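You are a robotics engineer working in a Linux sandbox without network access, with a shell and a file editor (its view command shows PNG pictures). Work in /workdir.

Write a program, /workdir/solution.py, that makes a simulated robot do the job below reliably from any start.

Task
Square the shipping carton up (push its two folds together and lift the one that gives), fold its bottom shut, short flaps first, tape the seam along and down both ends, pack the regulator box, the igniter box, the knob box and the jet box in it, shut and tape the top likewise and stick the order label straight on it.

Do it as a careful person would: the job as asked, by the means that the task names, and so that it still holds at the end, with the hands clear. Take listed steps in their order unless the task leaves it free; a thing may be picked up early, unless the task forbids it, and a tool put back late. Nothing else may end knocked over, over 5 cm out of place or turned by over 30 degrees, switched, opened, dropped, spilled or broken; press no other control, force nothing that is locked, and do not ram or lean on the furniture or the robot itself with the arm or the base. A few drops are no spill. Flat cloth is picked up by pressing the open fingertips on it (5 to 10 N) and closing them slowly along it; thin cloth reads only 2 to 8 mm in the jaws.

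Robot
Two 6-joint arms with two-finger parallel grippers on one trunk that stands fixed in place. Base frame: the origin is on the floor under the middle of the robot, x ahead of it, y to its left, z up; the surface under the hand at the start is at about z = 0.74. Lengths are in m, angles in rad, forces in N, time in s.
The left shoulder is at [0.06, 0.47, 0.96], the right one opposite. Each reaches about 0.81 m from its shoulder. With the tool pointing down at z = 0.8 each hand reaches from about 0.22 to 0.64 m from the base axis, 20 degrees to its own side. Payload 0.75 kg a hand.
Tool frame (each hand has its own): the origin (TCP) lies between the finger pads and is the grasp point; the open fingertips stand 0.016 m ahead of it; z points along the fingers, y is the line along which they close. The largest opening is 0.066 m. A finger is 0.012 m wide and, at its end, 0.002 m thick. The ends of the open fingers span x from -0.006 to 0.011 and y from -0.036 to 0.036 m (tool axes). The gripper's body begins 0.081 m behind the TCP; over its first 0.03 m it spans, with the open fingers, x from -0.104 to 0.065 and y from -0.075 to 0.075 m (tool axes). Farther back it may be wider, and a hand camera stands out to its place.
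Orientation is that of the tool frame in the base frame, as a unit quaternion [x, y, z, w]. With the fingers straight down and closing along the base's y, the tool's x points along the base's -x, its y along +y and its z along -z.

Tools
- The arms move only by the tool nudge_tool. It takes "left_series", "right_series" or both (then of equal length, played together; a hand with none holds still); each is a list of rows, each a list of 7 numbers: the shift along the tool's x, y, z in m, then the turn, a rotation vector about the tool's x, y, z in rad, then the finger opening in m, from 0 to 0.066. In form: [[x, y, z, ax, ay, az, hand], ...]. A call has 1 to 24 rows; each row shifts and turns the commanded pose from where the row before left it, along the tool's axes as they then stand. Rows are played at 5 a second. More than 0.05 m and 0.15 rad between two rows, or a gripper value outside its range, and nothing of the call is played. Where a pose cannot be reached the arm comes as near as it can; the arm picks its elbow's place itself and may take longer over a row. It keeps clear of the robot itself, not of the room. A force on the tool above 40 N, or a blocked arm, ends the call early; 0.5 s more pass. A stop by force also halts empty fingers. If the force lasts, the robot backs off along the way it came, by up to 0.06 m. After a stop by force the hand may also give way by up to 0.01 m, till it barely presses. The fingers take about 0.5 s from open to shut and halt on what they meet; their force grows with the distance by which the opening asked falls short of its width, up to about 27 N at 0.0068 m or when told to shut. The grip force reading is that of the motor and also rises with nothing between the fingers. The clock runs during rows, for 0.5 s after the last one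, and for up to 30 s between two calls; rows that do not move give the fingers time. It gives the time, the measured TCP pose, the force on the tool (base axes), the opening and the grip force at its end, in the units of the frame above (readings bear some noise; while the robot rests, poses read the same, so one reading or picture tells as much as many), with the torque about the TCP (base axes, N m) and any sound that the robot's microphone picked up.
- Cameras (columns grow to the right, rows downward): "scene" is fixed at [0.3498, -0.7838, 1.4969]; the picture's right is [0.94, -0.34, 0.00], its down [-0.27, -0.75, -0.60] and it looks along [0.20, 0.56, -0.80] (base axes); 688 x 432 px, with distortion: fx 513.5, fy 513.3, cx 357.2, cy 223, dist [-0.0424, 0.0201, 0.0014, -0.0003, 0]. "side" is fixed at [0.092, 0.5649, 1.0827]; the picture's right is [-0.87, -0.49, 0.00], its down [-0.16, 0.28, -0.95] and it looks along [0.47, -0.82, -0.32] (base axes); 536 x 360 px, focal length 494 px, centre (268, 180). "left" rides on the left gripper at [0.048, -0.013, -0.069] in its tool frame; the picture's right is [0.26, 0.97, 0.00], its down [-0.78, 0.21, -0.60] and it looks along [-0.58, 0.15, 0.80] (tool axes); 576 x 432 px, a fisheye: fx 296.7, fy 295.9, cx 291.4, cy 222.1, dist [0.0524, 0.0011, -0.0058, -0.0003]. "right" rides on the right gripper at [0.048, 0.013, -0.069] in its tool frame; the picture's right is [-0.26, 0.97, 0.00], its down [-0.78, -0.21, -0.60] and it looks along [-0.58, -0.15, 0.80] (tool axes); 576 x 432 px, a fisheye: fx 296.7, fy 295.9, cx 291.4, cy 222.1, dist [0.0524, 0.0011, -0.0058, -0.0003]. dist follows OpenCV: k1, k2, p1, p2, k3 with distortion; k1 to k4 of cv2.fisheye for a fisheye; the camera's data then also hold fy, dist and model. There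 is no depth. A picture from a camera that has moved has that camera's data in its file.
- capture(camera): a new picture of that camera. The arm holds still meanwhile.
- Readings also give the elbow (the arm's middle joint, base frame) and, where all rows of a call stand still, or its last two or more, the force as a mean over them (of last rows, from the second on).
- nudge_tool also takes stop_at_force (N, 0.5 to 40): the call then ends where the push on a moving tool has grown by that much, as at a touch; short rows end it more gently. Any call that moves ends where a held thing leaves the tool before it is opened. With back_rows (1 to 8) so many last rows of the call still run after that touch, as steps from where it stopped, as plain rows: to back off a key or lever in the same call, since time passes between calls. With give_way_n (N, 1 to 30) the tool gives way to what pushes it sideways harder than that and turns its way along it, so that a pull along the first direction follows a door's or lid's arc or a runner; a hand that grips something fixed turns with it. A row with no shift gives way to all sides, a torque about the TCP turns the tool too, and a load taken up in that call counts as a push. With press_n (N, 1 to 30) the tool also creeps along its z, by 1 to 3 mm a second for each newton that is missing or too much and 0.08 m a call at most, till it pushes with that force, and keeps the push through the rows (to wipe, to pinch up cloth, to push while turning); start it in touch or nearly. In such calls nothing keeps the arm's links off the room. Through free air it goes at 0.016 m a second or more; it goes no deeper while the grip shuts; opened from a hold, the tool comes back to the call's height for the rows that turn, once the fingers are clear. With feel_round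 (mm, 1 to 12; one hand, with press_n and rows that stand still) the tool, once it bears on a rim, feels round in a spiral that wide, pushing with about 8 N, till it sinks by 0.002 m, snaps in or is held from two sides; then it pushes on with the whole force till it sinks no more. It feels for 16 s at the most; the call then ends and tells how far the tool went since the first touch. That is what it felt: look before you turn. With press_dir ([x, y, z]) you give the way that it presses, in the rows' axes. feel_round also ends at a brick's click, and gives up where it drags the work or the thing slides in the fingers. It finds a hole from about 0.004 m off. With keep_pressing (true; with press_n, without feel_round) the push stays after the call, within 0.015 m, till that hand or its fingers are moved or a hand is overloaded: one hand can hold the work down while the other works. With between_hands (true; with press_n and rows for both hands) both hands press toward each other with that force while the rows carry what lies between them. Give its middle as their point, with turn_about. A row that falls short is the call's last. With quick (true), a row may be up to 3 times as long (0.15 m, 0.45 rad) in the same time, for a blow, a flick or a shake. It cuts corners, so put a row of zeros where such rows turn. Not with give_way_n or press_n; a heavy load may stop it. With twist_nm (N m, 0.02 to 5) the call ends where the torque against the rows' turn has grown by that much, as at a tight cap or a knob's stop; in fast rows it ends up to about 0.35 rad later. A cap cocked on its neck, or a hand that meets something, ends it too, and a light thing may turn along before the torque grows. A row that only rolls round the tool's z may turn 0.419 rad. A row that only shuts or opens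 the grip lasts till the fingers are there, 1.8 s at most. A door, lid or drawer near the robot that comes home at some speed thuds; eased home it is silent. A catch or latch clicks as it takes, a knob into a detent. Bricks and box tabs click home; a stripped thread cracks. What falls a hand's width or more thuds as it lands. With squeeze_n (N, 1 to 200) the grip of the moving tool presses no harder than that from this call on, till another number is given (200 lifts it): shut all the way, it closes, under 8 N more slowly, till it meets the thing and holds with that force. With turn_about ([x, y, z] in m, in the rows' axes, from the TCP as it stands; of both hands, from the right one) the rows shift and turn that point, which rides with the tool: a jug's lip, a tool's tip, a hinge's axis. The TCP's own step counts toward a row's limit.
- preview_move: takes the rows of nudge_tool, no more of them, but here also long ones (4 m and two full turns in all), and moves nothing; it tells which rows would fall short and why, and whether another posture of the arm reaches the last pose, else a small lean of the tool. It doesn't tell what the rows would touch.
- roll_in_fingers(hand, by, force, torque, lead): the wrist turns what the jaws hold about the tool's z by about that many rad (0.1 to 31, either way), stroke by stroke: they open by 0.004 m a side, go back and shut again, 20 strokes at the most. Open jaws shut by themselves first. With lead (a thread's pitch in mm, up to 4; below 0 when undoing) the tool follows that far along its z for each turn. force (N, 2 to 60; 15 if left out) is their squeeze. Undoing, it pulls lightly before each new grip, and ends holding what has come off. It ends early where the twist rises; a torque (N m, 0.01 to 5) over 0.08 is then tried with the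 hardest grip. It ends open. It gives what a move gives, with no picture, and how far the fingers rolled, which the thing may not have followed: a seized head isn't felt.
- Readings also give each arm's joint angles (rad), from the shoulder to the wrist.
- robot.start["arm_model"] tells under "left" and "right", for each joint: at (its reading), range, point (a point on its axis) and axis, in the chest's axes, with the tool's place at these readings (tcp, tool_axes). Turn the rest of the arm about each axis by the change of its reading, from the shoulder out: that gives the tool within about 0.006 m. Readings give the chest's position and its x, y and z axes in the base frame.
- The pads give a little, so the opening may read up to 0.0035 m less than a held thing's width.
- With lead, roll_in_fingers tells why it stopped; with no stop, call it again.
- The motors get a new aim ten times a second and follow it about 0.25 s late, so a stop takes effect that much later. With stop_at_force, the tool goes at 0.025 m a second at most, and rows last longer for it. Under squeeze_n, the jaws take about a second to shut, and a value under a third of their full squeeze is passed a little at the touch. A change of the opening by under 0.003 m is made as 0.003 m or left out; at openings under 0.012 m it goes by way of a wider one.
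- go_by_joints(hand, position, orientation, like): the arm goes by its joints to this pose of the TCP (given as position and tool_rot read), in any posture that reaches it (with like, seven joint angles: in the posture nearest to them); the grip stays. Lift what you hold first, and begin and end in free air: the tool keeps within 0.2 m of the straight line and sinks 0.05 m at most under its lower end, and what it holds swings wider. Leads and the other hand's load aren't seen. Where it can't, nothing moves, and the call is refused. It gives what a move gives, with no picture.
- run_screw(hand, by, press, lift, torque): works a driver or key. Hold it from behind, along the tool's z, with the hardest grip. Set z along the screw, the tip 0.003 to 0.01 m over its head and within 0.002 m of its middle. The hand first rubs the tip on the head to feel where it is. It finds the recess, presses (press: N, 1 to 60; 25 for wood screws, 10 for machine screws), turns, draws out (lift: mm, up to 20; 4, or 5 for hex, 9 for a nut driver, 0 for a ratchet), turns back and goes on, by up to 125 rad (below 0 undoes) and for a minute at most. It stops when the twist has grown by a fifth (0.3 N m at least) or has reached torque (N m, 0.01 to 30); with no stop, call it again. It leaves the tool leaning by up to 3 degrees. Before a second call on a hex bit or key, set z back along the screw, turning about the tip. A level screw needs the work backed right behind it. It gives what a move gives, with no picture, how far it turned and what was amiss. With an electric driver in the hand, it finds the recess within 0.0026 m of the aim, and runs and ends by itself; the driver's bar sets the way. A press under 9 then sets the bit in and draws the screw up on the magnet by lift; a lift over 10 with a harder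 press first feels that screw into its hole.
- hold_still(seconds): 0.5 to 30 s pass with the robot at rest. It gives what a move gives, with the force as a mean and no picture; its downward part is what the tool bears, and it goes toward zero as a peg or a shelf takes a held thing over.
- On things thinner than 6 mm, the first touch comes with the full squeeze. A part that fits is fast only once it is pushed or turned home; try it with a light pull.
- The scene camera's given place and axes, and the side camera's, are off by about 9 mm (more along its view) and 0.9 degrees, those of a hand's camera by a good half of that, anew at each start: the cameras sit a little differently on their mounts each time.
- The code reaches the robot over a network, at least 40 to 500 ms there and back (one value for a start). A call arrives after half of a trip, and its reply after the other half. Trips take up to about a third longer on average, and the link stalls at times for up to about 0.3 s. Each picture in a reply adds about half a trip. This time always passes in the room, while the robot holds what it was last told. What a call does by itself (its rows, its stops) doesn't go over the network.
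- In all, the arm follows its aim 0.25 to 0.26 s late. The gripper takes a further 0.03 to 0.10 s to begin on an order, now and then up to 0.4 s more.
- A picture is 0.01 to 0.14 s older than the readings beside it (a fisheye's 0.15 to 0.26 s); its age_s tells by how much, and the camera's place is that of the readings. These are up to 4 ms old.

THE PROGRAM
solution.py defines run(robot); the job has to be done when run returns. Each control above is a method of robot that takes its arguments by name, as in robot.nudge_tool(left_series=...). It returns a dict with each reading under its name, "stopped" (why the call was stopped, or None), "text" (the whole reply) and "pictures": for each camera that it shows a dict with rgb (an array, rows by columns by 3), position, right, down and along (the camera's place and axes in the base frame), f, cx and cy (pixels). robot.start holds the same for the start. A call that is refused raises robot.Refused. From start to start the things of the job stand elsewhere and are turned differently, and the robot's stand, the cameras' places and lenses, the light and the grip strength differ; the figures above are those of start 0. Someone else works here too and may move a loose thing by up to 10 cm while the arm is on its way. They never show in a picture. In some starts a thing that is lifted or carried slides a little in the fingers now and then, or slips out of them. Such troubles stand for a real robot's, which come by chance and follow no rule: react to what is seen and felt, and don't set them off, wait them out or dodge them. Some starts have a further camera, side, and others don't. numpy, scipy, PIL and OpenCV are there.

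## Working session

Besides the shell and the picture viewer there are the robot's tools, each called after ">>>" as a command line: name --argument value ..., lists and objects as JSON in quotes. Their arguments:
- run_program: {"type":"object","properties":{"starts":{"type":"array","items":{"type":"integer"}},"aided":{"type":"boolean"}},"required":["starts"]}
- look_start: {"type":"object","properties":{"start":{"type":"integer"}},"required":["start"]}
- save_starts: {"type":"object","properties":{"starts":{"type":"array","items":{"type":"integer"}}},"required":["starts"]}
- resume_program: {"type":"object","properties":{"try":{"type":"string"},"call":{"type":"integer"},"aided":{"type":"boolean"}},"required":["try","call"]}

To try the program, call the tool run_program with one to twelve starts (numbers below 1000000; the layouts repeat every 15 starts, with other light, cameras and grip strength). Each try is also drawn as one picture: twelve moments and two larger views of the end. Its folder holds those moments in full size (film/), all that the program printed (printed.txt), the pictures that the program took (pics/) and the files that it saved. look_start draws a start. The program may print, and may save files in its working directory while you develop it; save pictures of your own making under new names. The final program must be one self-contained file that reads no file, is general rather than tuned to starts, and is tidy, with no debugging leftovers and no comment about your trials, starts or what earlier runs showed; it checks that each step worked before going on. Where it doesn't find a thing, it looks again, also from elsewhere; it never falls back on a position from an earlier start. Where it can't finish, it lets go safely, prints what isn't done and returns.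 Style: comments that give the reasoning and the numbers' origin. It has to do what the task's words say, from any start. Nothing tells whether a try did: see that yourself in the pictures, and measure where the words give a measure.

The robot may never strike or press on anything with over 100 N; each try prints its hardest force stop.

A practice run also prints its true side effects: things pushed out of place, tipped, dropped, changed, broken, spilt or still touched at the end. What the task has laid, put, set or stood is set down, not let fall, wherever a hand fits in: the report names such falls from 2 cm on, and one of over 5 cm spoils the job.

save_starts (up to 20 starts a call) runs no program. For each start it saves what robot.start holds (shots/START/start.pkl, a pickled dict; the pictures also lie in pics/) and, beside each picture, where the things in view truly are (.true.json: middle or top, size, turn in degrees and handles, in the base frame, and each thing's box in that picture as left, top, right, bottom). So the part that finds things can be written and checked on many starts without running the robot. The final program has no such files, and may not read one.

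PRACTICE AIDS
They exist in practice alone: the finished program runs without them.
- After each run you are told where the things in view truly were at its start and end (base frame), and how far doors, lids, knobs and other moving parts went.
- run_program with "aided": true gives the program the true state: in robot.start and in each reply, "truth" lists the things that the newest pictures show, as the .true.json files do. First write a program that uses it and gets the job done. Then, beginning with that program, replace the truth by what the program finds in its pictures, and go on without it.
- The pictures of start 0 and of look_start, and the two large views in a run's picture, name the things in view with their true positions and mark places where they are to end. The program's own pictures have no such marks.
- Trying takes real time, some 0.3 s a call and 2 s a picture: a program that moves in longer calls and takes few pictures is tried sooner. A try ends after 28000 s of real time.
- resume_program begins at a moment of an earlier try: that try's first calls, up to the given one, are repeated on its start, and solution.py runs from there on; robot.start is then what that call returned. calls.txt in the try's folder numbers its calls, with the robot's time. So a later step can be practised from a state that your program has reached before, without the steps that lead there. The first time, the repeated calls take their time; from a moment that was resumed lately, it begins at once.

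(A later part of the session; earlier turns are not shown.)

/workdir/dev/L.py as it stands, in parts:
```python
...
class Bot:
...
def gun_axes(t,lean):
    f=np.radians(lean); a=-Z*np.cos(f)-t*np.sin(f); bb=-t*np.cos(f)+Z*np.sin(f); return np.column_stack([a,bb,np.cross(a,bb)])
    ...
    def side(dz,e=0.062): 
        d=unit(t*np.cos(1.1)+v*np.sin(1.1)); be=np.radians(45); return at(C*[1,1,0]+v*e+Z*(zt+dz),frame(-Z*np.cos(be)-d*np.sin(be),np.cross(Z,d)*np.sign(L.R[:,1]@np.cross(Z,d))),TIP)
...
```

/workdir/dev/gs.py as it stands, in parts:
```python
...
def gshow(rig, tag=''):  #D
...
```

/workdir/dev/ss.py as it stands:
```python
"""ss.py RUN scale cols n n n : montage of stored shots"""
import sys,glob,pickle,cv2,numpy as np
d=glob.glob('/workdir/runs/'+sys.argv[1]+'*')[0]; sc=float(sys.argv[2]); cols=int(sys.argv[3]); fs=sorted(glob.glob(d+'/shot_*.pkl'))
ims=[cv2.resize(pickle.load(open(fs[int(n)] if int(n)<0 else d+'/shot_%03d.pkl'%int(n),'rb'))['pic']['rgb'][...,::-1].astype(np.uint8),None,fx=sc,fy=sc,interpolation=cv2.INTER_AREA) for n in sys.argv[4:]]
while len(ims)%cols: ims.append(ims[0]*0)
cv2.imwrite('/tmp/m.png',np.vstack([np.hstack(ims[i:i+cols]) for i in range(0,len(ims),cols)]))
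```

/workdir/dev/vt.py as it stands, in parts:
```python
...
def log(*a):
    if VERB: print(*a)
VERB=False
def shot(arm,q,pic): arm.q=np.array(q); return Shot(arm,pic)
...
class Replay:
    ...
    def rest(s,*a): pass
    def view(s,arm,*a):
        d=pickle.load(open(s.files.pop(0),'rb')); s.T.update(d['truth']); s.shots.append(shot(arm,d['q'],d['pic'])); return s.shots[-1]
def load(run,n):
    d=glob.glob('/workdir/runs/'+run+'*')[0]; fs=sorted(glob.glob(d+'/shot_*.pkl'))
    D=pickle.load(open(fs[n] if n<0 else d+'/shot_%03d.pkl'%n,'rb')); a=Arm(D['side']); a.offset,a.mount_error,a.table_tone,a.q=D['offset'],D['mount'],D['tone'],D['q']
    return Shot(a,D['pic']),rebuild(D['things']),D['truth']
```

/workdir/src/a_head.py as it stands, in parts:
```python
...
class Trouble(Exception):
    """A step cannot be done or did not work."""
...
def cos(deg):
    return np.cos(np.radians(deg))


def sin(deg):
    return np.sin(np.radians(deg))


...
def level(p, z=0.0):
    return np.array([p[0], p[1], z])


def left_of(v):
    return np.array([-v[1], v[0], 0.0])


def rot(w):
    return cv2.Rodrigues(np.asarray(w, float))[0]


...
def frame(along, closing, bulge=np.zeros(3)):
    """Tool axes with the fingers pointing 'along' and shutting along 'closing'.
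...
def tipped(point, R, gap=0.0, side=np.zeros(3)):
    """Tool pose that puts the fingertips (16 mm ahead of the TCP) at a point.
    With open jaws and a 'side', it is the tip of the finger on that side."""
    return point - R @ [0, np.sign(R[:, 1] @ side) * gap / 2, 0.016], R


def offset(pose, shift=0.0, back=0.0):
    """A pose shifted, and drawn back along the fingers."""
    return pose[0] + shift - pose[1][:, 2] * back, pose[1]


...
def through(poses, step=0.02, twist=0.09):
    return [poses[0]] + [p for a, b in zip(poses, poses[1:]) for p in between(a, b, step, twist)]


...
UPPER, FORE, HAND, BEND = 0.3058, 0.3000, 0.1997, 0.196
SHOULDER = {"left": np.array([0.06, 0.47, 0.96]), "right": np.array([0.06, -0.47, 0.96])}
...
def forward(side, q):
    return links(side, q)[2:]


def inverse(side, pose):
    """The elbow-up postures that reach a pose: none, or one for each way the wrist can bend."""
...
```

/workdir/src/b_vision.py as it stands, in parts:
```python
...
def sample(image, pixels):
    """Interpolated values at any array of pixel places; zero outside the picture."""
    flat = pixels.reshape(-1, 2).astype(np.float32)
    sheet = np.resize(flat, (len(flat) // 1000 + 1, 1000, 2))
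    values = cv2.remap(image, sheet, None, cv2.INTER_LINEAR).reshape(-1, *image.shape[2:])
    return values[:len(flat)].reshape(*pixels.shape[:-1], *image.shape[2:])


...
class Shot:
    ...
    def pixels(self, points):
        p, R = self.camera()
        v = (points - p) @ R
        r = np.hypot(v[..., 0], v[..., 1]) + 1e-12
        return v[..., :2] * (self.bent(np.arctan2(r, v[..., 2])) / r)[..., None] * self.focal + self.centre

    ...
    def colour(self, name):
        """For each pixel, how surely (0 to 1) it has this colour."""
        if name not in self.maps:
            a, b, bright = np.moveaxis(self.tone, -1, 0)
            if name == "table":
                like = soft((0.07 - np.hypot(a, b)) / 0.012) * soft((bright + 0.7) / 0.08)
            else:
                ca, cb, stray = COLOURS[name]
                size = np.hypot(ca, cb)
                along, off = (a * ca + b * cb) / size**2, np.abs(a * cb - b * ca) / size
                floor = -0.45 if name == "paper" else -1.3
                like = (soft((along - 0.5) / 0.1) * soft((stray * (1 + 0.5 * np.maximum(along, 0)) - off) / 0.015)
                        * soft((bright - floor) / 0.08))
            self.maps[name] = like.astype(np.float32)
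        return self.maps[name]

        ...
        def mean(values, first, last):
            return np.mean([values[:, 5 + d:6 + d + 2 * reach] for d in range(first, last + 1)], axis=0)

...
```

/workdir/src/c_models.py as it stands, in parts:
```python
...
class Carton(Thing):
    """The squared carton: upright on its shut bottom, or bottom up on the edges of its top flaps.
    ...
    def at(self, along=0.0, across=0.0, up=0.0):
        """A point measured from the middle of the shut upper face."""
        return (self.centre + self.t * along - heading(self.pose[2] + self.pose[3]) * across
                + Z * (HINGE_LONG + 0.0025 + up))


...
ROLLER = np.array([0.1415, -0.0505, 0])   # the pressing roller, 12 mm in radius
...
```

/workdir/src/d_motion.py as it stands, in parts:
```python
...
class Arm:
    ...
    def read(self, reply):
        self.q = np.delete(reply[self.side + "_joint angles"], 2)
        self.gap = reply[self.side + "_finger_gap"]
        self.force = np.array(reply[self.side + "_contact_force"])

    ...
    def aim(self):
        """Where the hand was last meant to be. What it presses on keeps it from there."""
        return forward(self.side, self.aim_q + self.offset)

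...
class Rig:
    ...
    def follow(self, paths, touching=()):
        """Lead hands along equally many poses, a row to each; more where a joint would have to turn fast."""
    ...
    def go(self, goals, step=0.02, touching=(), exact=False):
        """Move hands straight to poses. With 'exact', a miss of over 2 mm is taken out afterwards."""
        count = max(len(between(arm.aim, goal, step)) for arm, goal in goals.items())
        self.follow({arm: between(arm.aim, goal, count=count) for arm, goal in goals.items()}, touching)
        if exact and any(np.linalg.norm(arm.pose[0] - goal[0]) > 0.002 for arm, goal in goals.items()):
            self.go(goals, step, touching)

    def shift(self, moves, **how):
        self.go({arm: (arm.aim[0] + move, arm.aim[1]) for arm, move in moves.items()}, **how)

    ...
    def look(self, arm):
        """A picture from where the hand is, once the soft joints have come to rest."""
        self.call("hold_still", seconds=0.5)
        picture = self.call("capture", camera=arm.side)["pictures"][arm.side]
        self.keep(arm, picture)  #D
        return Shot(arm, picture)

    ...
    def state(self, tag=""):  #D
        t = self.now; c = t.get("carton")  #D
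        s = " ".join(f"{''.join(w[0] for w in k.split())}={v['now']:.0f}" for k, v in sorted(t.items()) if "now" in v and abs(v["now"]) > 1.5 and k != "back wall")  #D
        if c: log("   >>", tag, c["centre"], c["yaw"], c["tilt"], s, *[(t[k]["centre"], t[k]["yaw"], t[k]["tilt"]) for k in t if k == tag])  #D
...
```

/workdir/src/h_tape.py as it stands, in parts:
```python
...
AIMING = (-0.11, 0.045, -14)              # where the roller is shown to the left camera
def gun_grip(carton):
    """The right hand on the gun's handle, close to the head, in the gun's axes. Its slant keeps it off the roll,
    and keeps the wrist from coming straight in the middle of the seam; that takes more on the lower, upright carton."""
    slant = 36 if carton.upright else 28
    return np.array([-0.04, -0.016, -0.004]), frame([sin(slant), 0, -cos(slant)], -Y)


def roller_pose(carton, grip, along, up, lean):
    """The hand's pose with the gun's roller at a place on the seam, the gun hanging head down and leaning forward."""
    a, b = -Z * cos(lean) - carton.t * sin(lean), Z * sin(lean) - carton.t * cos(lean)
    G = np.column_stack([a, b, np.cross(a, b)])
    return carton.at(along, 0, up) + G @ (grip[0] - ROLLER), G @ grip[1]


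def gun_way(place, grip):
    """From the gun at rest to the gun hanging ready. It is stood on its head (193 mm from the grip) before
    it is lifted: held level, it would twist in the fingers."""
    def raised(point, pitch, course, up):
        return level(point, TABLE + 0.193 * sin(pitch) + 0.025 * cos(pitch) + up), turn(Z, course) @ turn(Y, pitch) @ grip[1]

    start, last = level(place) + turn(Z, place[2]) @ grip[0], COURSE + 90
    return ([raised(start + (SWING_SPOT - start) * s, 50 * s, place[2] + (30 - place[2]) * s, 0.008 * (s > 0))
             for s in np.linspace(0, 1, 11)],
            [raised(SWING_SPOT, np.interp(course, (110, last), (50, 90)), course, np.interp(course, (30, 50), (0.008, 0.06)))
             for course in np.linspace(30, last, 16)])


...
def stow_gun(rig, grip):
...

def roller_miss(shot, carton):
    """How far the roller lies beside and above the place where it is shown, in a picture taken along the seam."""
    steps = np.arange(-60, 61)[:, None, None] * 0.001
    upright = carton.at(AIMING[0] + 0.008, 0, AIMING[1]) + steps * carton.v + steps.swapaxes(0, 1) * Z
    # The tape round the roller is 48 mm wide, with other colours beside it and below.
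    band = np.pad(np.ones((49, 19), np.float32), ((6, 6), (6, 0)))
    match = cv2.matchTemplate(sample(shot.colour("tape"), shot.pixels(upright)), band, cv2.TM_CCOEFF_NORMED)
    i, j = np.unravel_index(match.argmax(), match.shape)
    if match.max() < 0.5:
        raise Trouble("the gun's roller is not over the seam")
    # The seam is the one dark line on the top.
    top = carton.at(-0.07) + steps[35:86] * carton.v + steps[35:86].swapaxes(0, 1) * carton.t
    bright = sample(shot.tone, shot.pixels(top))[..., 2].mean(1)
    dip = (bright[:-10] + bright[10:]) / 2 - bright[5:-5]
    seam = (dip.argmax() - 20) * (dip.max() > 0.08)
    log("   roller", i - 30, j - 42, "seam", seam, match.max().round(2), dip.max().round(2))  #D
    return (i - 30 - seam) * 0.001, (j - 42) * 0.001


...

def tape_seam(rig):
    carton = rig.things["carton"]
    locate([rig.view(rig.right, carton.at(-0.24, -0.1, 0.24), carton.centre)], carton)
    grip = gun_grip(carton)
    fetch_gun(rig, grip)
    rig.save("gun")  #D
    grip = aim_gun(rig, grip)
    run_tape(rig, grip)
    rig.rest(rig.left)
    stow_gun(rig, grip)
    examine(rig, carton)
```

View /tmp/m.png

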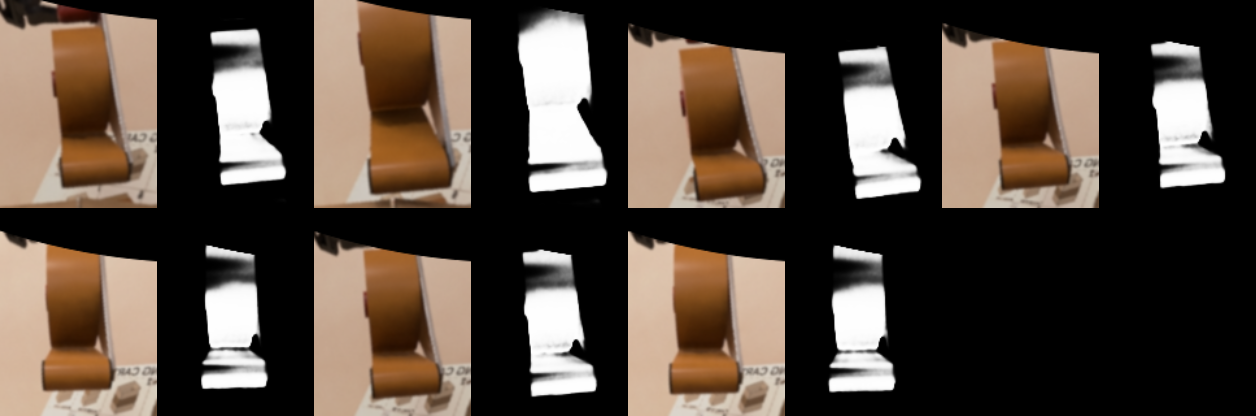

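```bash
cd /workdir; python3 - <<'E'
p='src/b_vision.py'; s=open(p).read()
s=s.replace('floor = -0.45 if name == "paper" else -1.3','floor = {"paper": -0.45, "tape": -1.8}.get(name, -1.3)'); open(p,'w').write(s)
p='src/h_tape.py'; s=open(p).read()
a=s.index('def roller_miss'); b=s.index('def tape_seam')
s=s[:a]+'''def gun_miss(shot, carton, along, up, lean):
    """From a picture taken along the seam: how far the roller lies beside the seam and above
    the place that it was sent to, and by what angle (rad) the gun hangs over to that side."""
    steps = np.arange(-60, 61)[:, None, None] * 0.001

    def tape_round(spot):
        middle = carton.at(along, 0, up) + gun_axes(carton, lean) @ (spot - ROLLER)
        return sample(shot.colour("tape"), shot.pixels(middle + steps * carton.v + steps.swapaxes(0, 1) * Z))

    # The tape round the roller is 48 mm wide, with other colours beside it and below.
    band = np.pad(np.ones((49, 19), np.float32), ((6, 6), (6, 0)))
    match = cv2.matchTemplate(tape_round(ROLLER - Y * 0.008), band, cv2.TM_CCOEFF_NORMED)
    i, j = np.unravel_index(match.argmax(), match.shape)
    roll = tape_round(np.array([0.062, -0.036, 0]))[:, 50:70].mean(1) > 0.5   # its face, 80 mm above the roller
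    if match.max() < 0.5 or not 30 < roll.sum() < 65:
        raise Trouble("the gun is not over the seam")
    # The seam is the one dark line on the top.
    top = carton.at(along + 0.045) + steps[35:86] * carton.v + steps[40:81].swapaxes(0, 1) * carton.t
    bright = sample(shot.tone, shot.pixels(top))[..., 2].mean(1)
    dip = (bright[:-10] + bright[10:]) / 2 - bright[5:-5]
    seam = (dip.argmax() - 20) * (dip.max() > 0.08)
    log("   roller", i - 30, j - 42, "seam", seam, "tilt", np.degrees((i + 30 - np.flatnonzero(roll).mean()) / 80).round(1), match.max().round(2), roll.sum(), dip.max().round(2))  #D
    return (i - 30 - seam) * 0.001, (j - 42) * 0.001, (i + 30 - np.flatnonzero(roll).mean()) / 80


def aim_gun(rig, grip):
    """The gun turns and slides in the fingers, and its tape takes only within 15 mm of the seam and about 5 degrees
    of straight. So the camera of the hand that holds the flaps measures it. Returns the true grip."""
    carton, (left, right) = rig.things["carton"], rig.arms
    rig.shift({left: -Z * 0.012}, touching=[left])
    rig.go({right: (level(right.aim[0], roller_pose(carton, grip, *AIMING)[0][2]), right.aim[1])})
    for _ in range(4):
        rig.go({right: roller_pose(carton, grip, *AIMING)}, exact=True)
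        aside, up, tilt = gun_miss(rig.look(left), carton, *AIMING)
        M = rot(-Y * tilt)
        grip = ROLLER + M @ (grip[0] - ROLLER + X * up + Z * aside), M @ grip[1]
        rig.held = grip; rig.state()  #D
        if np.hypot(aside, up) < 0.006 and abs(tilt) < 0.04:
            break
    return grip


def run_tape(rig, grip):
    """One stroke: up the far end wall, along the seam and down the near end wall, where the blade cuts.
    The left hand holds the flaps until the tape does, and then keeps the carton from sliding."""
    carton, (left, right) = rig.things["carton"], rig.arms

    def roll(*keys, step=0.006):
        rig.follow({right: through([right.aim] + [roller_pose(carton, grip, *key) for key in keys], step, 0.05)}, [right])
        rig.state(keys[-1])  #D

    def steady(across, up):
        away = carton.t * cos(63) + carton.v * sin(63)
        return tipped(carton.at(0, across, up), frame(-Z - away, left_of(away), Z))

    roll((-0.15, 0.03, -22), step=0.012)
    rig.go({right: roller_pose(carton, grip, -0.15, -0.038, -24)}, 0.012, exact=True)
    # The roller (12 mm in radius) is aimed 26 mm into the end walls and 15 mm into the top.
    roll((-0.11, -0.034, -24))
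    roll((-0.11, -0.002, -24))
    roll((-0.112, 0.014, -22), (-0.114, 0.03, -14))
    roll((-0.11, -0.003, -8))
    roll((-0.05, -0.003, 2))
    gun_miss(rig.look(left), carton, -0.05, 0.012, 2)  #D
    rig.shift({left: Z * 0.065})
    left.grip = 0
    rig.go({left: steady(0.062, 0.02)}, exact=True)
    rig.go({left: steady(0.062, -0.026)}, 0.006, [left])
    roll((0.02, -0.003, 8))
    roll((0.1, -0.003, 16))
    rig.go({left: steady(0.012, -0.028)}, 0.01, [left])
    roll((0.13, -0.002, 20))
    roll((0.15, 0.002, 40), (0.154, 0, 58))
    roll((0.114, 0, 58), step=0.004)
    roll((0.114, -0.036, 58))
    roll((0.14, -0.042, 48), (0.155, -0.046, 20), (0.165, -0.046, 8))
    roll((0.24, -0.046, 8))
    rig.shift({left: Z * 0.1 + carton.v * 0.05})


'''+s[b:]
a=s.index('def roller_pose'); b=s.index('def gun_way')
s=s[:a]+'''def gun_axes(carton, lean):
    """The gun hanging head down over the seam and leaning forward."""
    a, b = -Z * cos(lean) - carton.t * sin(lean), Z * sin(lean) - carton.t * cos(lean)
    return np.column_stack([a, b, np.cross(a, b)])


def roller_pose(carton, grip, along, up, lean):
    """The hand's pose that brings the gun's roller to a place on the seam."""
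    G = gun_axes(carton, lean)
    return carton.at(along, 0, up) + G @ (grip[0] - ROLLER), G @ grip[1]


'''+s[b:]
open(p,'w').write(s)
E
cat > /tmp/t.py <<'E'
exec(open('/workdir/dev/vt.py').read()); VERB=True
for run,n,k in (('082',-3,(-0.125,0.03,-14)),('082',-1,(-0.09,0.03,0)),('083',-3,AIMING),('084',-4,AIMING),('084',-3,AIMING),('085',-2,AIMING),('085',-1,AIMING)):
    s,th,T=load(run,n); gun_miss(s,th['carton'],*k)
E
python3 /tmp/t.py
cat > dev/x1.py <<'E'
def exp(rig):
    carton,(left,right)=rig.things['carton'],rig.arms
    grip=aim_gun(rig,gun_grip(carton)); run_tape(rig,grip); rig.rest(left); stow_gun(rig,grip)
    rig.view(left, carton.at(0.3,0,0.06), carton.at(0.1))
    rig.view(right, carton.at(-0.28,-0.03,0.08), carton.at(-0.1))
STEPS=[exp]
E
dev/cfg "('081','gun',0)" 99 dev/gs.py dev/x1.py
```

```text
   roller 13 0 seam 1 tilt 6.1 0.88 48 0.64
   roller 10 3 seam 2 tilt 5.0 0.86 49 1.09
   roller 17 -10 seam -2 tilt 7.9 0.88 45 0.21
   roller 11 -3 seam -2 tilt 5.7 0.9 47 0.25
   roller -1 1 seam -2 tilt 1.4 0.92 47 0.25
   roller 10 -3 seam -2 tilt 5.4 0.91 46 0.22
   roller -2 -1 seam -2 tilt 0.7 0.92 47 0.24
```

>>> resume_program --try "081_start13" --call 207 --aided true

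```text
start 13: the program ran to its end; ended at 615 s after 53 calls; force stops 0; side effects: none; picture: runs/086_start13/film.png
truly, at the start (base frame, m): shipping carton middle [0.497, -0.247, 0.742], turned -107.0 degrees; regulator box middle [0.402, -0.04, 0.759], turned -92.0 degrees; shipping carton inside top [0.454, -0.234, 0.828], turned -107.0 degrees; igniter box middle [0.379, 0.078, 0.755], turned 89.0 degrees; knob box middle [0.462, 0.196, 0.759], turned 114.0 degrees; jet box middle [0.562, 0.179, 0.753], turned 103.0 degrees; order label middle [0.575, 0.039, 0.815], turned -98.0 degrees; shipping carton back bottom flap middle [0.359, -0.383, 0.752], turned to 0.0 degrees (shut 90.0, open 0.0); shipping carton front bottom flap middle [0.407, -0.22, 0.742], turned to 0.0 degrees (shut 90.0, open 0.0); shipping carton back wall middle [0.449, -0.41, 0.752], turned to 178.0 degrees (shut 90.0, open 0.0); shipping carton left bottom flap middle [0.421, -0.188, 0.749], turned to 0.0 degrees (shut 90.0, open 0.0); shipping carton right bottom flap middle [0.353, -0.418, 0.745], turned to -0.0 degrees (shut 90.0, open 0.0); shipping carton left wall middle [0.507, -0.213, 0.749], turned to 2.0 degrees (shut 90.0, open 0.0); shipping carton right wall middle [0.439, -0.444, 0.745], turned to 2.0 degrees (shut 90.0, open 0.0); label feeder middle [0.6, 0.036, 0.777], turned -98.0 degrees; rack post middle [0.489, 0.343, 0.806], turned -90.0 degrees
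truly, at the end (base frame, m): shipping carton middle [0.347, -0.116, 0.876], turned -37.0 degrees; regulator box middle [0.366, 0.161, 0.759], turned -91.0 degrees; shipping carton inside top [0.399, -0.047, 0.921], turned -37.0 degrees; igniter box middle [0.338, 0.235, 0.755], turned 89.0 degrees; knob box middle [0.462, 0.196, 0.759], turned 114.0 degrees; jet box middle [0.562, 0.179, 0.753], turned 103.0 degrees; order label middle [0.575, 0.039, 0.815], turned -98.0 degrees; shipping carton left wall middle [0.305, 0.025, 0.876], turned to 87.7 degrees (shut 90.0, open 0.0); shipping carton right bottom flap middle [0.465, -0.095, 0.923], turned to 90.4 degrees (shut 90.0, open 0.0); shipping carton right wall middle [0.499, -0.122, 0.876], turned to 87.7 degrees (shut 90.0, open 0.0); shipping carton left bottom flap middle [0.338, -0.003, 0.922], turned to 91.1 degrees (shut 90.0, open 0.0); shipping carton front bottom flap middle [0.373, -0.082, 0.927], turned to 90.1 degrees (shut 90.0, open 0.0); shipping carton left top flap middle [0.304, 0.025, 0.787], turned to -0.3 degrees (shut 90.0, open 0.0); shipping carton back bottom flap middle [0.431, -0.016, 0.927], turned to 90.3 degrees (shut 90.0, open 0.0); shipping carton right top flap middle [0.499, -0.123, 0.787], turned to -0.2 degrees (shut 90.0, open 0.0); shipping carton back wall middle [0.457, 0.018, 0.876], turned to 92.3 degrees (shut 90.0, open 0.0)
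truly, parts that move: shipping carton back bottom flap turns from 90 (shut) to 0 (open) degrees: 0 at the start, 0 to 90.3 on the way, 90.3 at the end; shipping carton front bottom flap turns from 90 (shut) to 0 (open) degrees: 0 at the start, 0 to 90.3 on the way, 90.1 at the end; shipping carton back wall turns from 90 (shut) to 0 (open) degrees: 178 at the start, 92.2 to 178 on the way, 92.3 at the end; shipping carton left bottom flap turns from 90 (shut) to 0 (open) degrees: 0 at the start, 0 to 91.2 on the way, 91.1 at the end; shipping carton right bottom flap turns from 90 (shut) to 0 (open) degrees: -0 at the start, -0 to 90.4 on the way, 90.4 at the end; shipping carton left wall turns from 90 (shut) to 0 (open) degrees: 2 at the start, 2 to 87.8 on the way, 87.7 at the end; shipping carton right wall turns from 90 (shut) to 0 (open) degrees: 2 at the start, 2 to 87.8 on the way, 87.7 at the end; shipping carton back top flap turns from 90 (shut) to 0 (open) degrees: 0.7 at the start, -0.6 to 0.7 on the way, -0.1 at the end
```

```bash
cd /workdir; dev/lg 'roller|heard|stopped|TROUB' 130; python3 dev/ss.py 086 0.6 3 -3 -2 -1
```

```text
 roller 10 -3 seam -2 tilt 5.4 0.9 46 0.25
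 gun roller [-108 12 43] believed [-110 11 39] lean -15 tilt 5.0 yaw 0.3 twist [0 0 -1] F [8 4 -2]
 roller -1 3 seam -2 tilt 0.0 0.94 47 0.25
 gun roller [-107 1 49] believed [-109 1 50] lean -15 tilt 0.1 yaw -0.8 twist [0 0 -1] F [-7 -3 -6]
 gun roller [-149 1 30] believed [-151 1 28] lean -23 tilt 0.1 yaw -0.8 twist [0 0 -1] F [-12 -2 -8]
 heard: rip
 gun roller [-135 1 -49] believed [-125 -2 -41] lean -18 tilt 1.0 yaw -0.2 twist [0 1 4] F [14 0 -3]
 gun roller [-136 -2 -23] believed [-123 -4 -13] lean -17 tilt 0.2 yaw -0.7 twist [0 1 5] F [3 -2 -9]
 gun roller [-109 5 22] believed [-112 0 24] lean -15 tilt 1.2 yaw 0.0 twist [0 2 -1] F [11 4 -1]
 heard: snap, rip
 gun roller [-102 8 13] believed [-106 5 15] lean -10 tilt 3.0 yaw 0.2 twist [0 1 -1] F [9 2 6]
 heard: rip, rip, rip
 gun roller [-44 11 13] believed [-48 5 16] lean 1 tilt 3.8 yaw 0.1 twist [0 1 -1] F [8 5 6]
 roller 8 2 seam -2 tilt 3.2 0.88 50 0.92
 heard: rip, rip
 gun roller [25 9 13] believed [21 5 15] lean 8 tilt 3.7 yaw 0.3 twist [1 1 -1] F [6 6 6]
 heard: rip, rip
 gun roller [98 -1 11] believed [94 6 14] lean 18 tilt -0.0 yaw -1.1 twist [0 -2 0] F [0 -6 4]
 heard: rip
 gun roller [139 -15 -7] believed [134 -1 -5] lean 20 tilt -4.1 yaw 1.4 twist [1 -4 -1] F [-1 -9 -6]
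 gun roller [163 -14 -9] believed [158 2 -6] lean 57 tilt -2.0 yaw 3.8 twist [1 -5 -1] F [3 -11 -5]
 gun roller [137 -15 -19] believed [129 1 -10] lean 54 tilt -1.1 yaw 4.4 twist [2 -6 -3] F [-5 14 -4]
 gun roller [138 -16 -56] believed [126 1 -43] lean 52 tilt -1.1 yaw 5.2 twist [2 -6 -5] F [-3 4 -1]
 gun roller [182 -6 -52] believed [171 2 -50] lean 6 tilt -2.1 yaw -0.1 twist [1 -2 -3] F [1 10 -1]
 heard: snap
 gun roller [251 -6 -56] believed [242 -3 -51] lean 7 tilt -1.0 yaw -0.8 twist [0 -1 -2] F [0 -9 -6]
```

View /tmp/m.png

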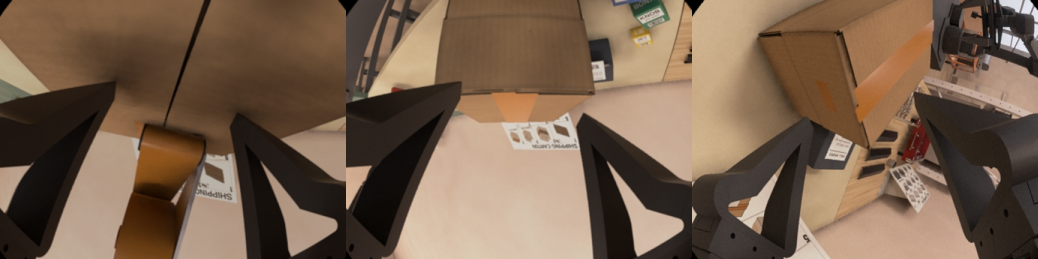

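```bash
cd /workdir; cat > dev/x1.py <<'E'
def exp(rig):
    carton,(left,right)=rig.things['carton'],rig.arms
    grip=gun_grip(carton)
    def roll(*keys,step=0.006,show=True):
        rig.follow({right: through([right.aim]+[roller_pose(carton,grip,*k) for k in keys],step,0.05)},[right])
        if show: gshow(rig, round(right.gap*1000,1))
    for i,(lean,a,b,step) in enumerate([(-24,-0.11,-0.11,0.006),(-24,-0.11,-0.085,0.006),(-8,-0.11,-0.11,0.006),(-8,-0.11,-0.085,0.006),(4,-0.11,-0.1,0.006),(-38,-0.11,-0.11,0.006),(-24,-0.11,-0.11,0.002),(-24,-0.085,-0.085,0.006)]):
        if i%2==0:
            grip=aim_gun(rig,grip); rig.shift({left:Z*0.012},touching=[left]) if i else 0; rig.look(right)
        log('TEST',lean,a,b,step)
        roll((-0.15,0.03,lean),(-0.15,-0.034,lean),step=0.015,show=False); roll((a,-0.034,lean)); roll((b,-0.002,lean),step=step); rig.look(right) if i%2 else 0
        roll((-0.13,-0.002,lean),(-0.125,0.03,-14),show=False); log('TOP'); roll((-0.11,0.02,-8),(-0.11,-0.003,-8),show=False); log('OFF'); roll((-0.11,0.11,-8),step=0.02,show=False)
STEPS=[exp]
E
dev/cfg "('081','gun',0)" 99 dev/gs.py dev/x1.py
```

```text
(no output)
```

>>> resume_program --try "081_start13" --call 207 --aided true

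```text
start 13: the program ran to its end; ended at 617 s after 76 calls; force stops 0; side effects: spares back bottom is still touched; spares front bottom is still touched; sp gun is still touched; picture: runs/087_start13/film.png
truly, at the start (base frame, m): shipping carton middle [0.497, -0.247, 0.742], turned -107.0 degrees; regulator box middle [0.402, -0.04, 0.759], turned -92.0 degrees; shipping carton inside top [0.454, -0.234, 0.828], turned -107.0 degrees; igniter box middle [0.379, 0.078, 0.755], turned 89.0 degrees; knob box middle [0.462, 0.196, 0.759], turned 114.0 degrees; jet box middle [0.562, 0.179, 0.753], turned 103.0 degrees; order label middle [0.575, 0.039, 0.815], turned -98.0 degrees; shipping carton back bottom flap middle [0.359, -0.383, 0.752], turned to 0.0 degrees (shut 90.0, open 0.0); shipping carton front bottom flap middle [0.407, -0.22, 0.742], turned to 0.0 degrees (shut 90.0, open 0.0); shipping carton back wall middle [0.449, -0.41, 0.752], turned to 178.0 degrees (shut 90.0, open 0.0); shipping carton left bottom flap middle [0.421, -0.188, 0.749], turned to 0.0 degrees (shut 90.0, open 0.0); shipping carton right bottom flap middle [0.353, -0.418, 0.745], turned to -0.0 degrees (shut 90.0, open 0.0); shipping carton left wall middle [0.507, -0.213, 0.749], turned to 2.0 degrees (shut 90.0, open 0.0); shipping carton right wall middle [0.439, -0.444, 0.745], turned to 2.0 degrees (shut 90.0, open 0.0); label feeder middle [0.6, 0.036, 0.777], turned -98.0 degrees; rack post middle [0.489, 0.343, 0.806], turned -90.0 degrees
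truly, at the end (base frame, m): shipping carton middle [0.348, -0.115, 0.876], turned -37.0 degrees; regulator box middle [0.366, 0.161, 0.759], turned -91.0 degrees; shipping carton inside top [0.4, -0.045, 0.921], turned -37.0 degrees; igniter box middle [0.338, 0.235, 0.755], turned 89.0 degrees; knob box middle [0.462, 0.196, 0.759], turned 114.0 degrees; jet box middle [0.562, 0.179, 0.753], turned 103.0 degrees; order label middle [0.575, 0.039, 0.815], turned -98.0 degrees; shipping carton back bottom flap middle [0.431, -0.014, 0.927], turned to 90.3 degrees (shut 90.0, open 0.0); shipping carton front bottom flap middle [0.374, -0.08, 0.927], turned to 90.2 degrees (shut 90.0, open 0.0); shipping carton left bottom flap middle [0.338, -0.002, 0.922], turned to 91.1 degrees (shut 90.0, open 0.0); red tape gun middle [0.545, -0.153, 1.169], turned 114.0 degrees; shipping carton right bottom flap middle [0.467, -0.093, 0.923], turned to 90.0 degrees (shut 90.0, open 0.0); shipping carton back wall middle [0.457, 0.021, 0.876], turned to 92.3 degrees (shut 90.0, open 0.0); shipping carton left wall middle [0.305, 0.026, 0.876], turned to 87.7 degrees (shut 90.0, open 0.0); shipping carton right wall middle [0.5, -0.12, 0.876], turned to 87.7 degrees (shut 90.0, open 0.0); shipping carton back top flap middle [0.457, 0.021, 0.783], turned to 0.0 degrees (shut 90.0, open 0.0)
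truly, parts that move: shipping carton back bottom flap turns from 90 (shut) to 0 (open) degrees: 0 at the start, 0 to 90.3 on the way, 90.3 at the end; shipping carton front bottom flap turns from 90 (shut) to 0 (open) degrees: 0 at the start, 0 to 90.3 on the way, 90.2 at the end; shipping carton back wall turns from 90 (shut) to 0 (open) degrees: 178 at the start, 92.2 to 178 on the way, 92.3 at the end; shipping carton left bottom flap turns from 90 (shut) to 0 (open) degrees: 0 at the start, 0 to 91.2 on the way, 91.1 at the end; shipping carton right bottom flap turns from 90 (shut) to 0 (open) degrees: -0 at the start, -0 to 90.5 on the way, 90 at the end; shipping carton left wall turns from 90 (shut) to 0 (open) degrees: 2 at the start, 2 to 87.8 on the way, 87.7 at the end; shipping carton right wall turns from 90 (shut) to 0 (open) degrees: 2 at the start, 2 to 87.8 on the way, 87.7 at the end; shipping carton back top flap turns from 90 (shut) to 0 (open) degrees: 0.7 at the start, -1.8 to 0.7 on the way, 0 at the end
Not done from 'exp' on: a hand cannot follow its path
```

```bash
cd /workdir; dev/lg 'TEST|TOP|OFF|gun [0-9]|heard|stopped|TROUB' 130 | sed 's/ gun //; s/roller //; s/believed //; s/ F \[.*//; s/heard: //; s/ yaw [^ ]*//' | tr '\n' '|' | sed 's/TEST/\n/g'
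```

```text
 -24 -0.11 -0.11 0.006| rip|22.7 [-134 4 -43] [-127 1 -38] lean -19 tilt 1.2 twist [1 1 3]|22.9 [-133 1 -15] [-125 0 -10] lean -19 tilt 1.1 twist [0 1 3]| rip|TOP| rip|OFF| snap|
 -24 -0.11 -0.085 0.006| rip|23.2 [-134 11 -53] [-123 0 -40] lean -18 tilt 4.1 twist [0 4 4]| rip|25.4 [-133 3 -35] [-103 -1 -12] lean -11 tilt 1.8 twist [0 2 10]|TOP| rip|OFF| snap|
 -8 -0.11 -0.11 0.006|22.2 [-134 -2 -40] [-127 0 -40] lean -4 tilt 1.0 twist [0 1 2]|22.6 [-133 -3 -11] [-123 -3 -10] lean -3 tilt 0.8 twist [0 1 3]|TOP| rip|OFF| snap|
 -8 -0.11 -0.085 0.006|22.4 [-132 4 -42] [-126 -1 -40] lean -4 tilt 2.9 twist [0 3 2]| rip|24.2 [-133 -4 -17] [-105 -2 -12] lean 2 tilt 0.3 twist [-1 1 8]|TOP| rip|OFF| snap|
 4 -0.11 -0.1 0.006|22.1 [-134 -3 -37] [-125 -3 -38] lean 8 tilt 0.8 twist [1 2 2]|22.9 [-133 -1 -10] [-116 -6 -10] lean 11 tilt 1.7 twist [1 3 5]|TOP|OFF|
 -38 -0.11 -0.11 0.006|TROUBLE a hand cannot follow its path|
```

```bash
cd /workdir; for r in 074 075 076 077 078 079; do echo "== $r"; RUN=$r dev/lg 'gun roller' 130 | sed 's/ gun roller //; s/believed //; s/ F \[.*//; s/lean //; s/twist //' | tr '\n' '|' | cut -c1-520; echo; done; cat > /tmp/t.py <<'E'
exec(open('/workdir/dev/vt.py').read())
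keys=[(-0.15,-0.04,-30),(-0.095,-0.03,-30),(-0.11,0.045,-14),(-0.05,-0.003,2),(0.02,0,8),(0.1,0,16),(0.154,0,52),(0.154,0,58),(0.1,-0.036,58),(0.24,-0.046,8)]
for up,slant in ((False,28),(False,36),(False,42),(True,36),(True,42)):
  for place,course in (((0.39,-0.035),142),((0.39,-0.035),147),((0.39,-0.06),142)):
    c=Carton(up,place,course); out=[]; grip=np.array([-0.04, -0.016, -0.004]), frame([sin(slant), 0, -cos(slant)], -Y)
    for k in keys:
        p=roller_pose(c,grip,*k); q=[q for q in inverse('right',p) if q[4]>0]; S=SHOULDER['right']
        out.append('%d/%d/%d'%(np.linalg.norm(offset(p,back=HAND)[0]-S)*1000,np.linalg.norm(level(p[0]-S))*1000,np.degrees(q[0][4]) if q else -1))
    print(int(up),slant,place[1],course,' '.join(out))
E
python3 /tmp/t.py
```

```text
== 074

== 075
[-133 0 -62] [-124 -2 -62] -15 [0 0 2]|[-135 -3 -20] [-123 -5 -18] -13 [0 0 3]|[-131 -5 -13] [-97 -6 -14] 14 [-1 -1 10]|

== 076
[-160 -12 -59] [-124 -4 -56] -17 [-1 0 4]|[-161 -12 -22] [-123 -6 -19] -16 [0 0 5]|[-138 2 26] [-112 -3 28] -14 [0 3 0]|[-123 4 11] [-104 5 8] -14 [0 1 -2]|[-86 5 11] [-71 4 8] -3 [1 1 -3]|

== 077

== 078
[-135 6 -53] [-127 3 -50] -18 [0 0 3]|[-136 2 -16] [-124 -1 -13] -16 [0 0 5]|[-116 1 30] [-113 0 29] -12 [0 0 1]|[-112 6 12] [-111 7 9] -8 [0 -1 0]|[-54 7 12] [-54 7 8] 4 [0 -1 1]|[98 4 9] [99 9 2] 54 [0 -3 3]|[142 2 -10] [137 4 -11] 53 [0 -2 0]|

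== 079
[-147 -55 -61] [-145 -1 -64] -23 [1 0 1]|[-135 -53 -58] [-135 0 -59] -22 [0 0 1]|[-134 -53 -59] [-124 -1 -56] -17 [0 0 4]|[-134 -56 -53] [-123 -3 -49] -17 [0 0 4]|[-135 -55 -42] [-123 -3 -39] -16 [0 0 5]|[-133 -55 -32] [-123 -2 -28] -17 [0 0 4]|[-135 -55 -21] [-123 -3 -16] -16 [0 0 5]|[-114 -52 28] [-113 0 26] -13 [0 0 1]|

0 28 -0.035 142 507/609/51 479/587/45 504/578/42 450/554/19 448/550/20 470/563/34 542/618/65 549/625/67 505/601/61 492/599/39
0 28 -0.035 147 537/630/56 505/605/51 524/593/48 458/561/23 446/549/18 456/553/28 511/597/60 517/602/63 475/582/57 469/580/33
0 28 -0.06 142 503/598/53 472/575/48 496/564/44 436/537/20 431/530/18 449/541/32 519/594/64 525/600/67 481/577/61 470/575/37
0 36 -0.035 142 532/609/58 504/587/52 530/578/53 475/554/32 473/550/32 495/563/44 569/618/74 576/625/77 531/601/69 515/599/46
0 36 -0.035 147 561/630/64 529/605/58 549/593/58 482/561/34 471/549/31 481/553/39 538/597/68 544/602/71 501/582/64 492/580/40
0 36 -0.06 142 527/598/60 497/575/55 522/564/54 461/537/31 456/530/31 475/541/42 546/594/72 553/600/75 507/577/68 493/575/44
0 42 -0.035 142 551/609/65 523/587/59 550/578/62 494/554/41 494/550/42 515/563/52 590/618/82 597/625/85 552/601/75 533/599/53
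0 42 -0.035 147 579/630/72 549/605/65 569/593/67 502/561/43 491/549/41 501/553/48 559/597/75 564/602/78 521/582/70 511/580/48
0 42 -0.06 142 546/598/67 517/575/61 542/564/62 481/537/41 477/530/40 496/541/50 566/594/80 573/600/83 528/577/74 511/575/50
1 36 -0.035 142 511/609/53 480/587/47 489/578/42 434/554/17 432/550/18 456/563/33 549/618/69 560/625/73 519/601/67 485/599/37
1 36 -0.035 147 541/630/58 507/605/52 510/593/47 442/561/21 429/549/16 441/553/28 516/597/64 526/602/68 488/582/62 461/580/31
1 36 -0.06 142 506/598/55 474/575/49 480/564/43 419/537/17 413/530/16 434/541/32 524/594/68 535/600/72 494/577/66 461/575/35
1 42 -0.035 142 529/609/58 499/587/52 508/578/49 452/554/26 451/550/27 475/563/40 569/618/76 580/625/80 539/601/72 501/599/42
1 42 -0.035 147 559/630/64 525/605/58 528/593/54 460/561/29 448/549/26 460/553/35 536/597/70 546/602/74 507/582/67 478/580/36
1 42 -0.06 142 524/598/60 492/575/54 499/564/50 437/537/26 432/530/26 454/541/38 544/594/74 555/600/78 514/577/71 478/575/40
```

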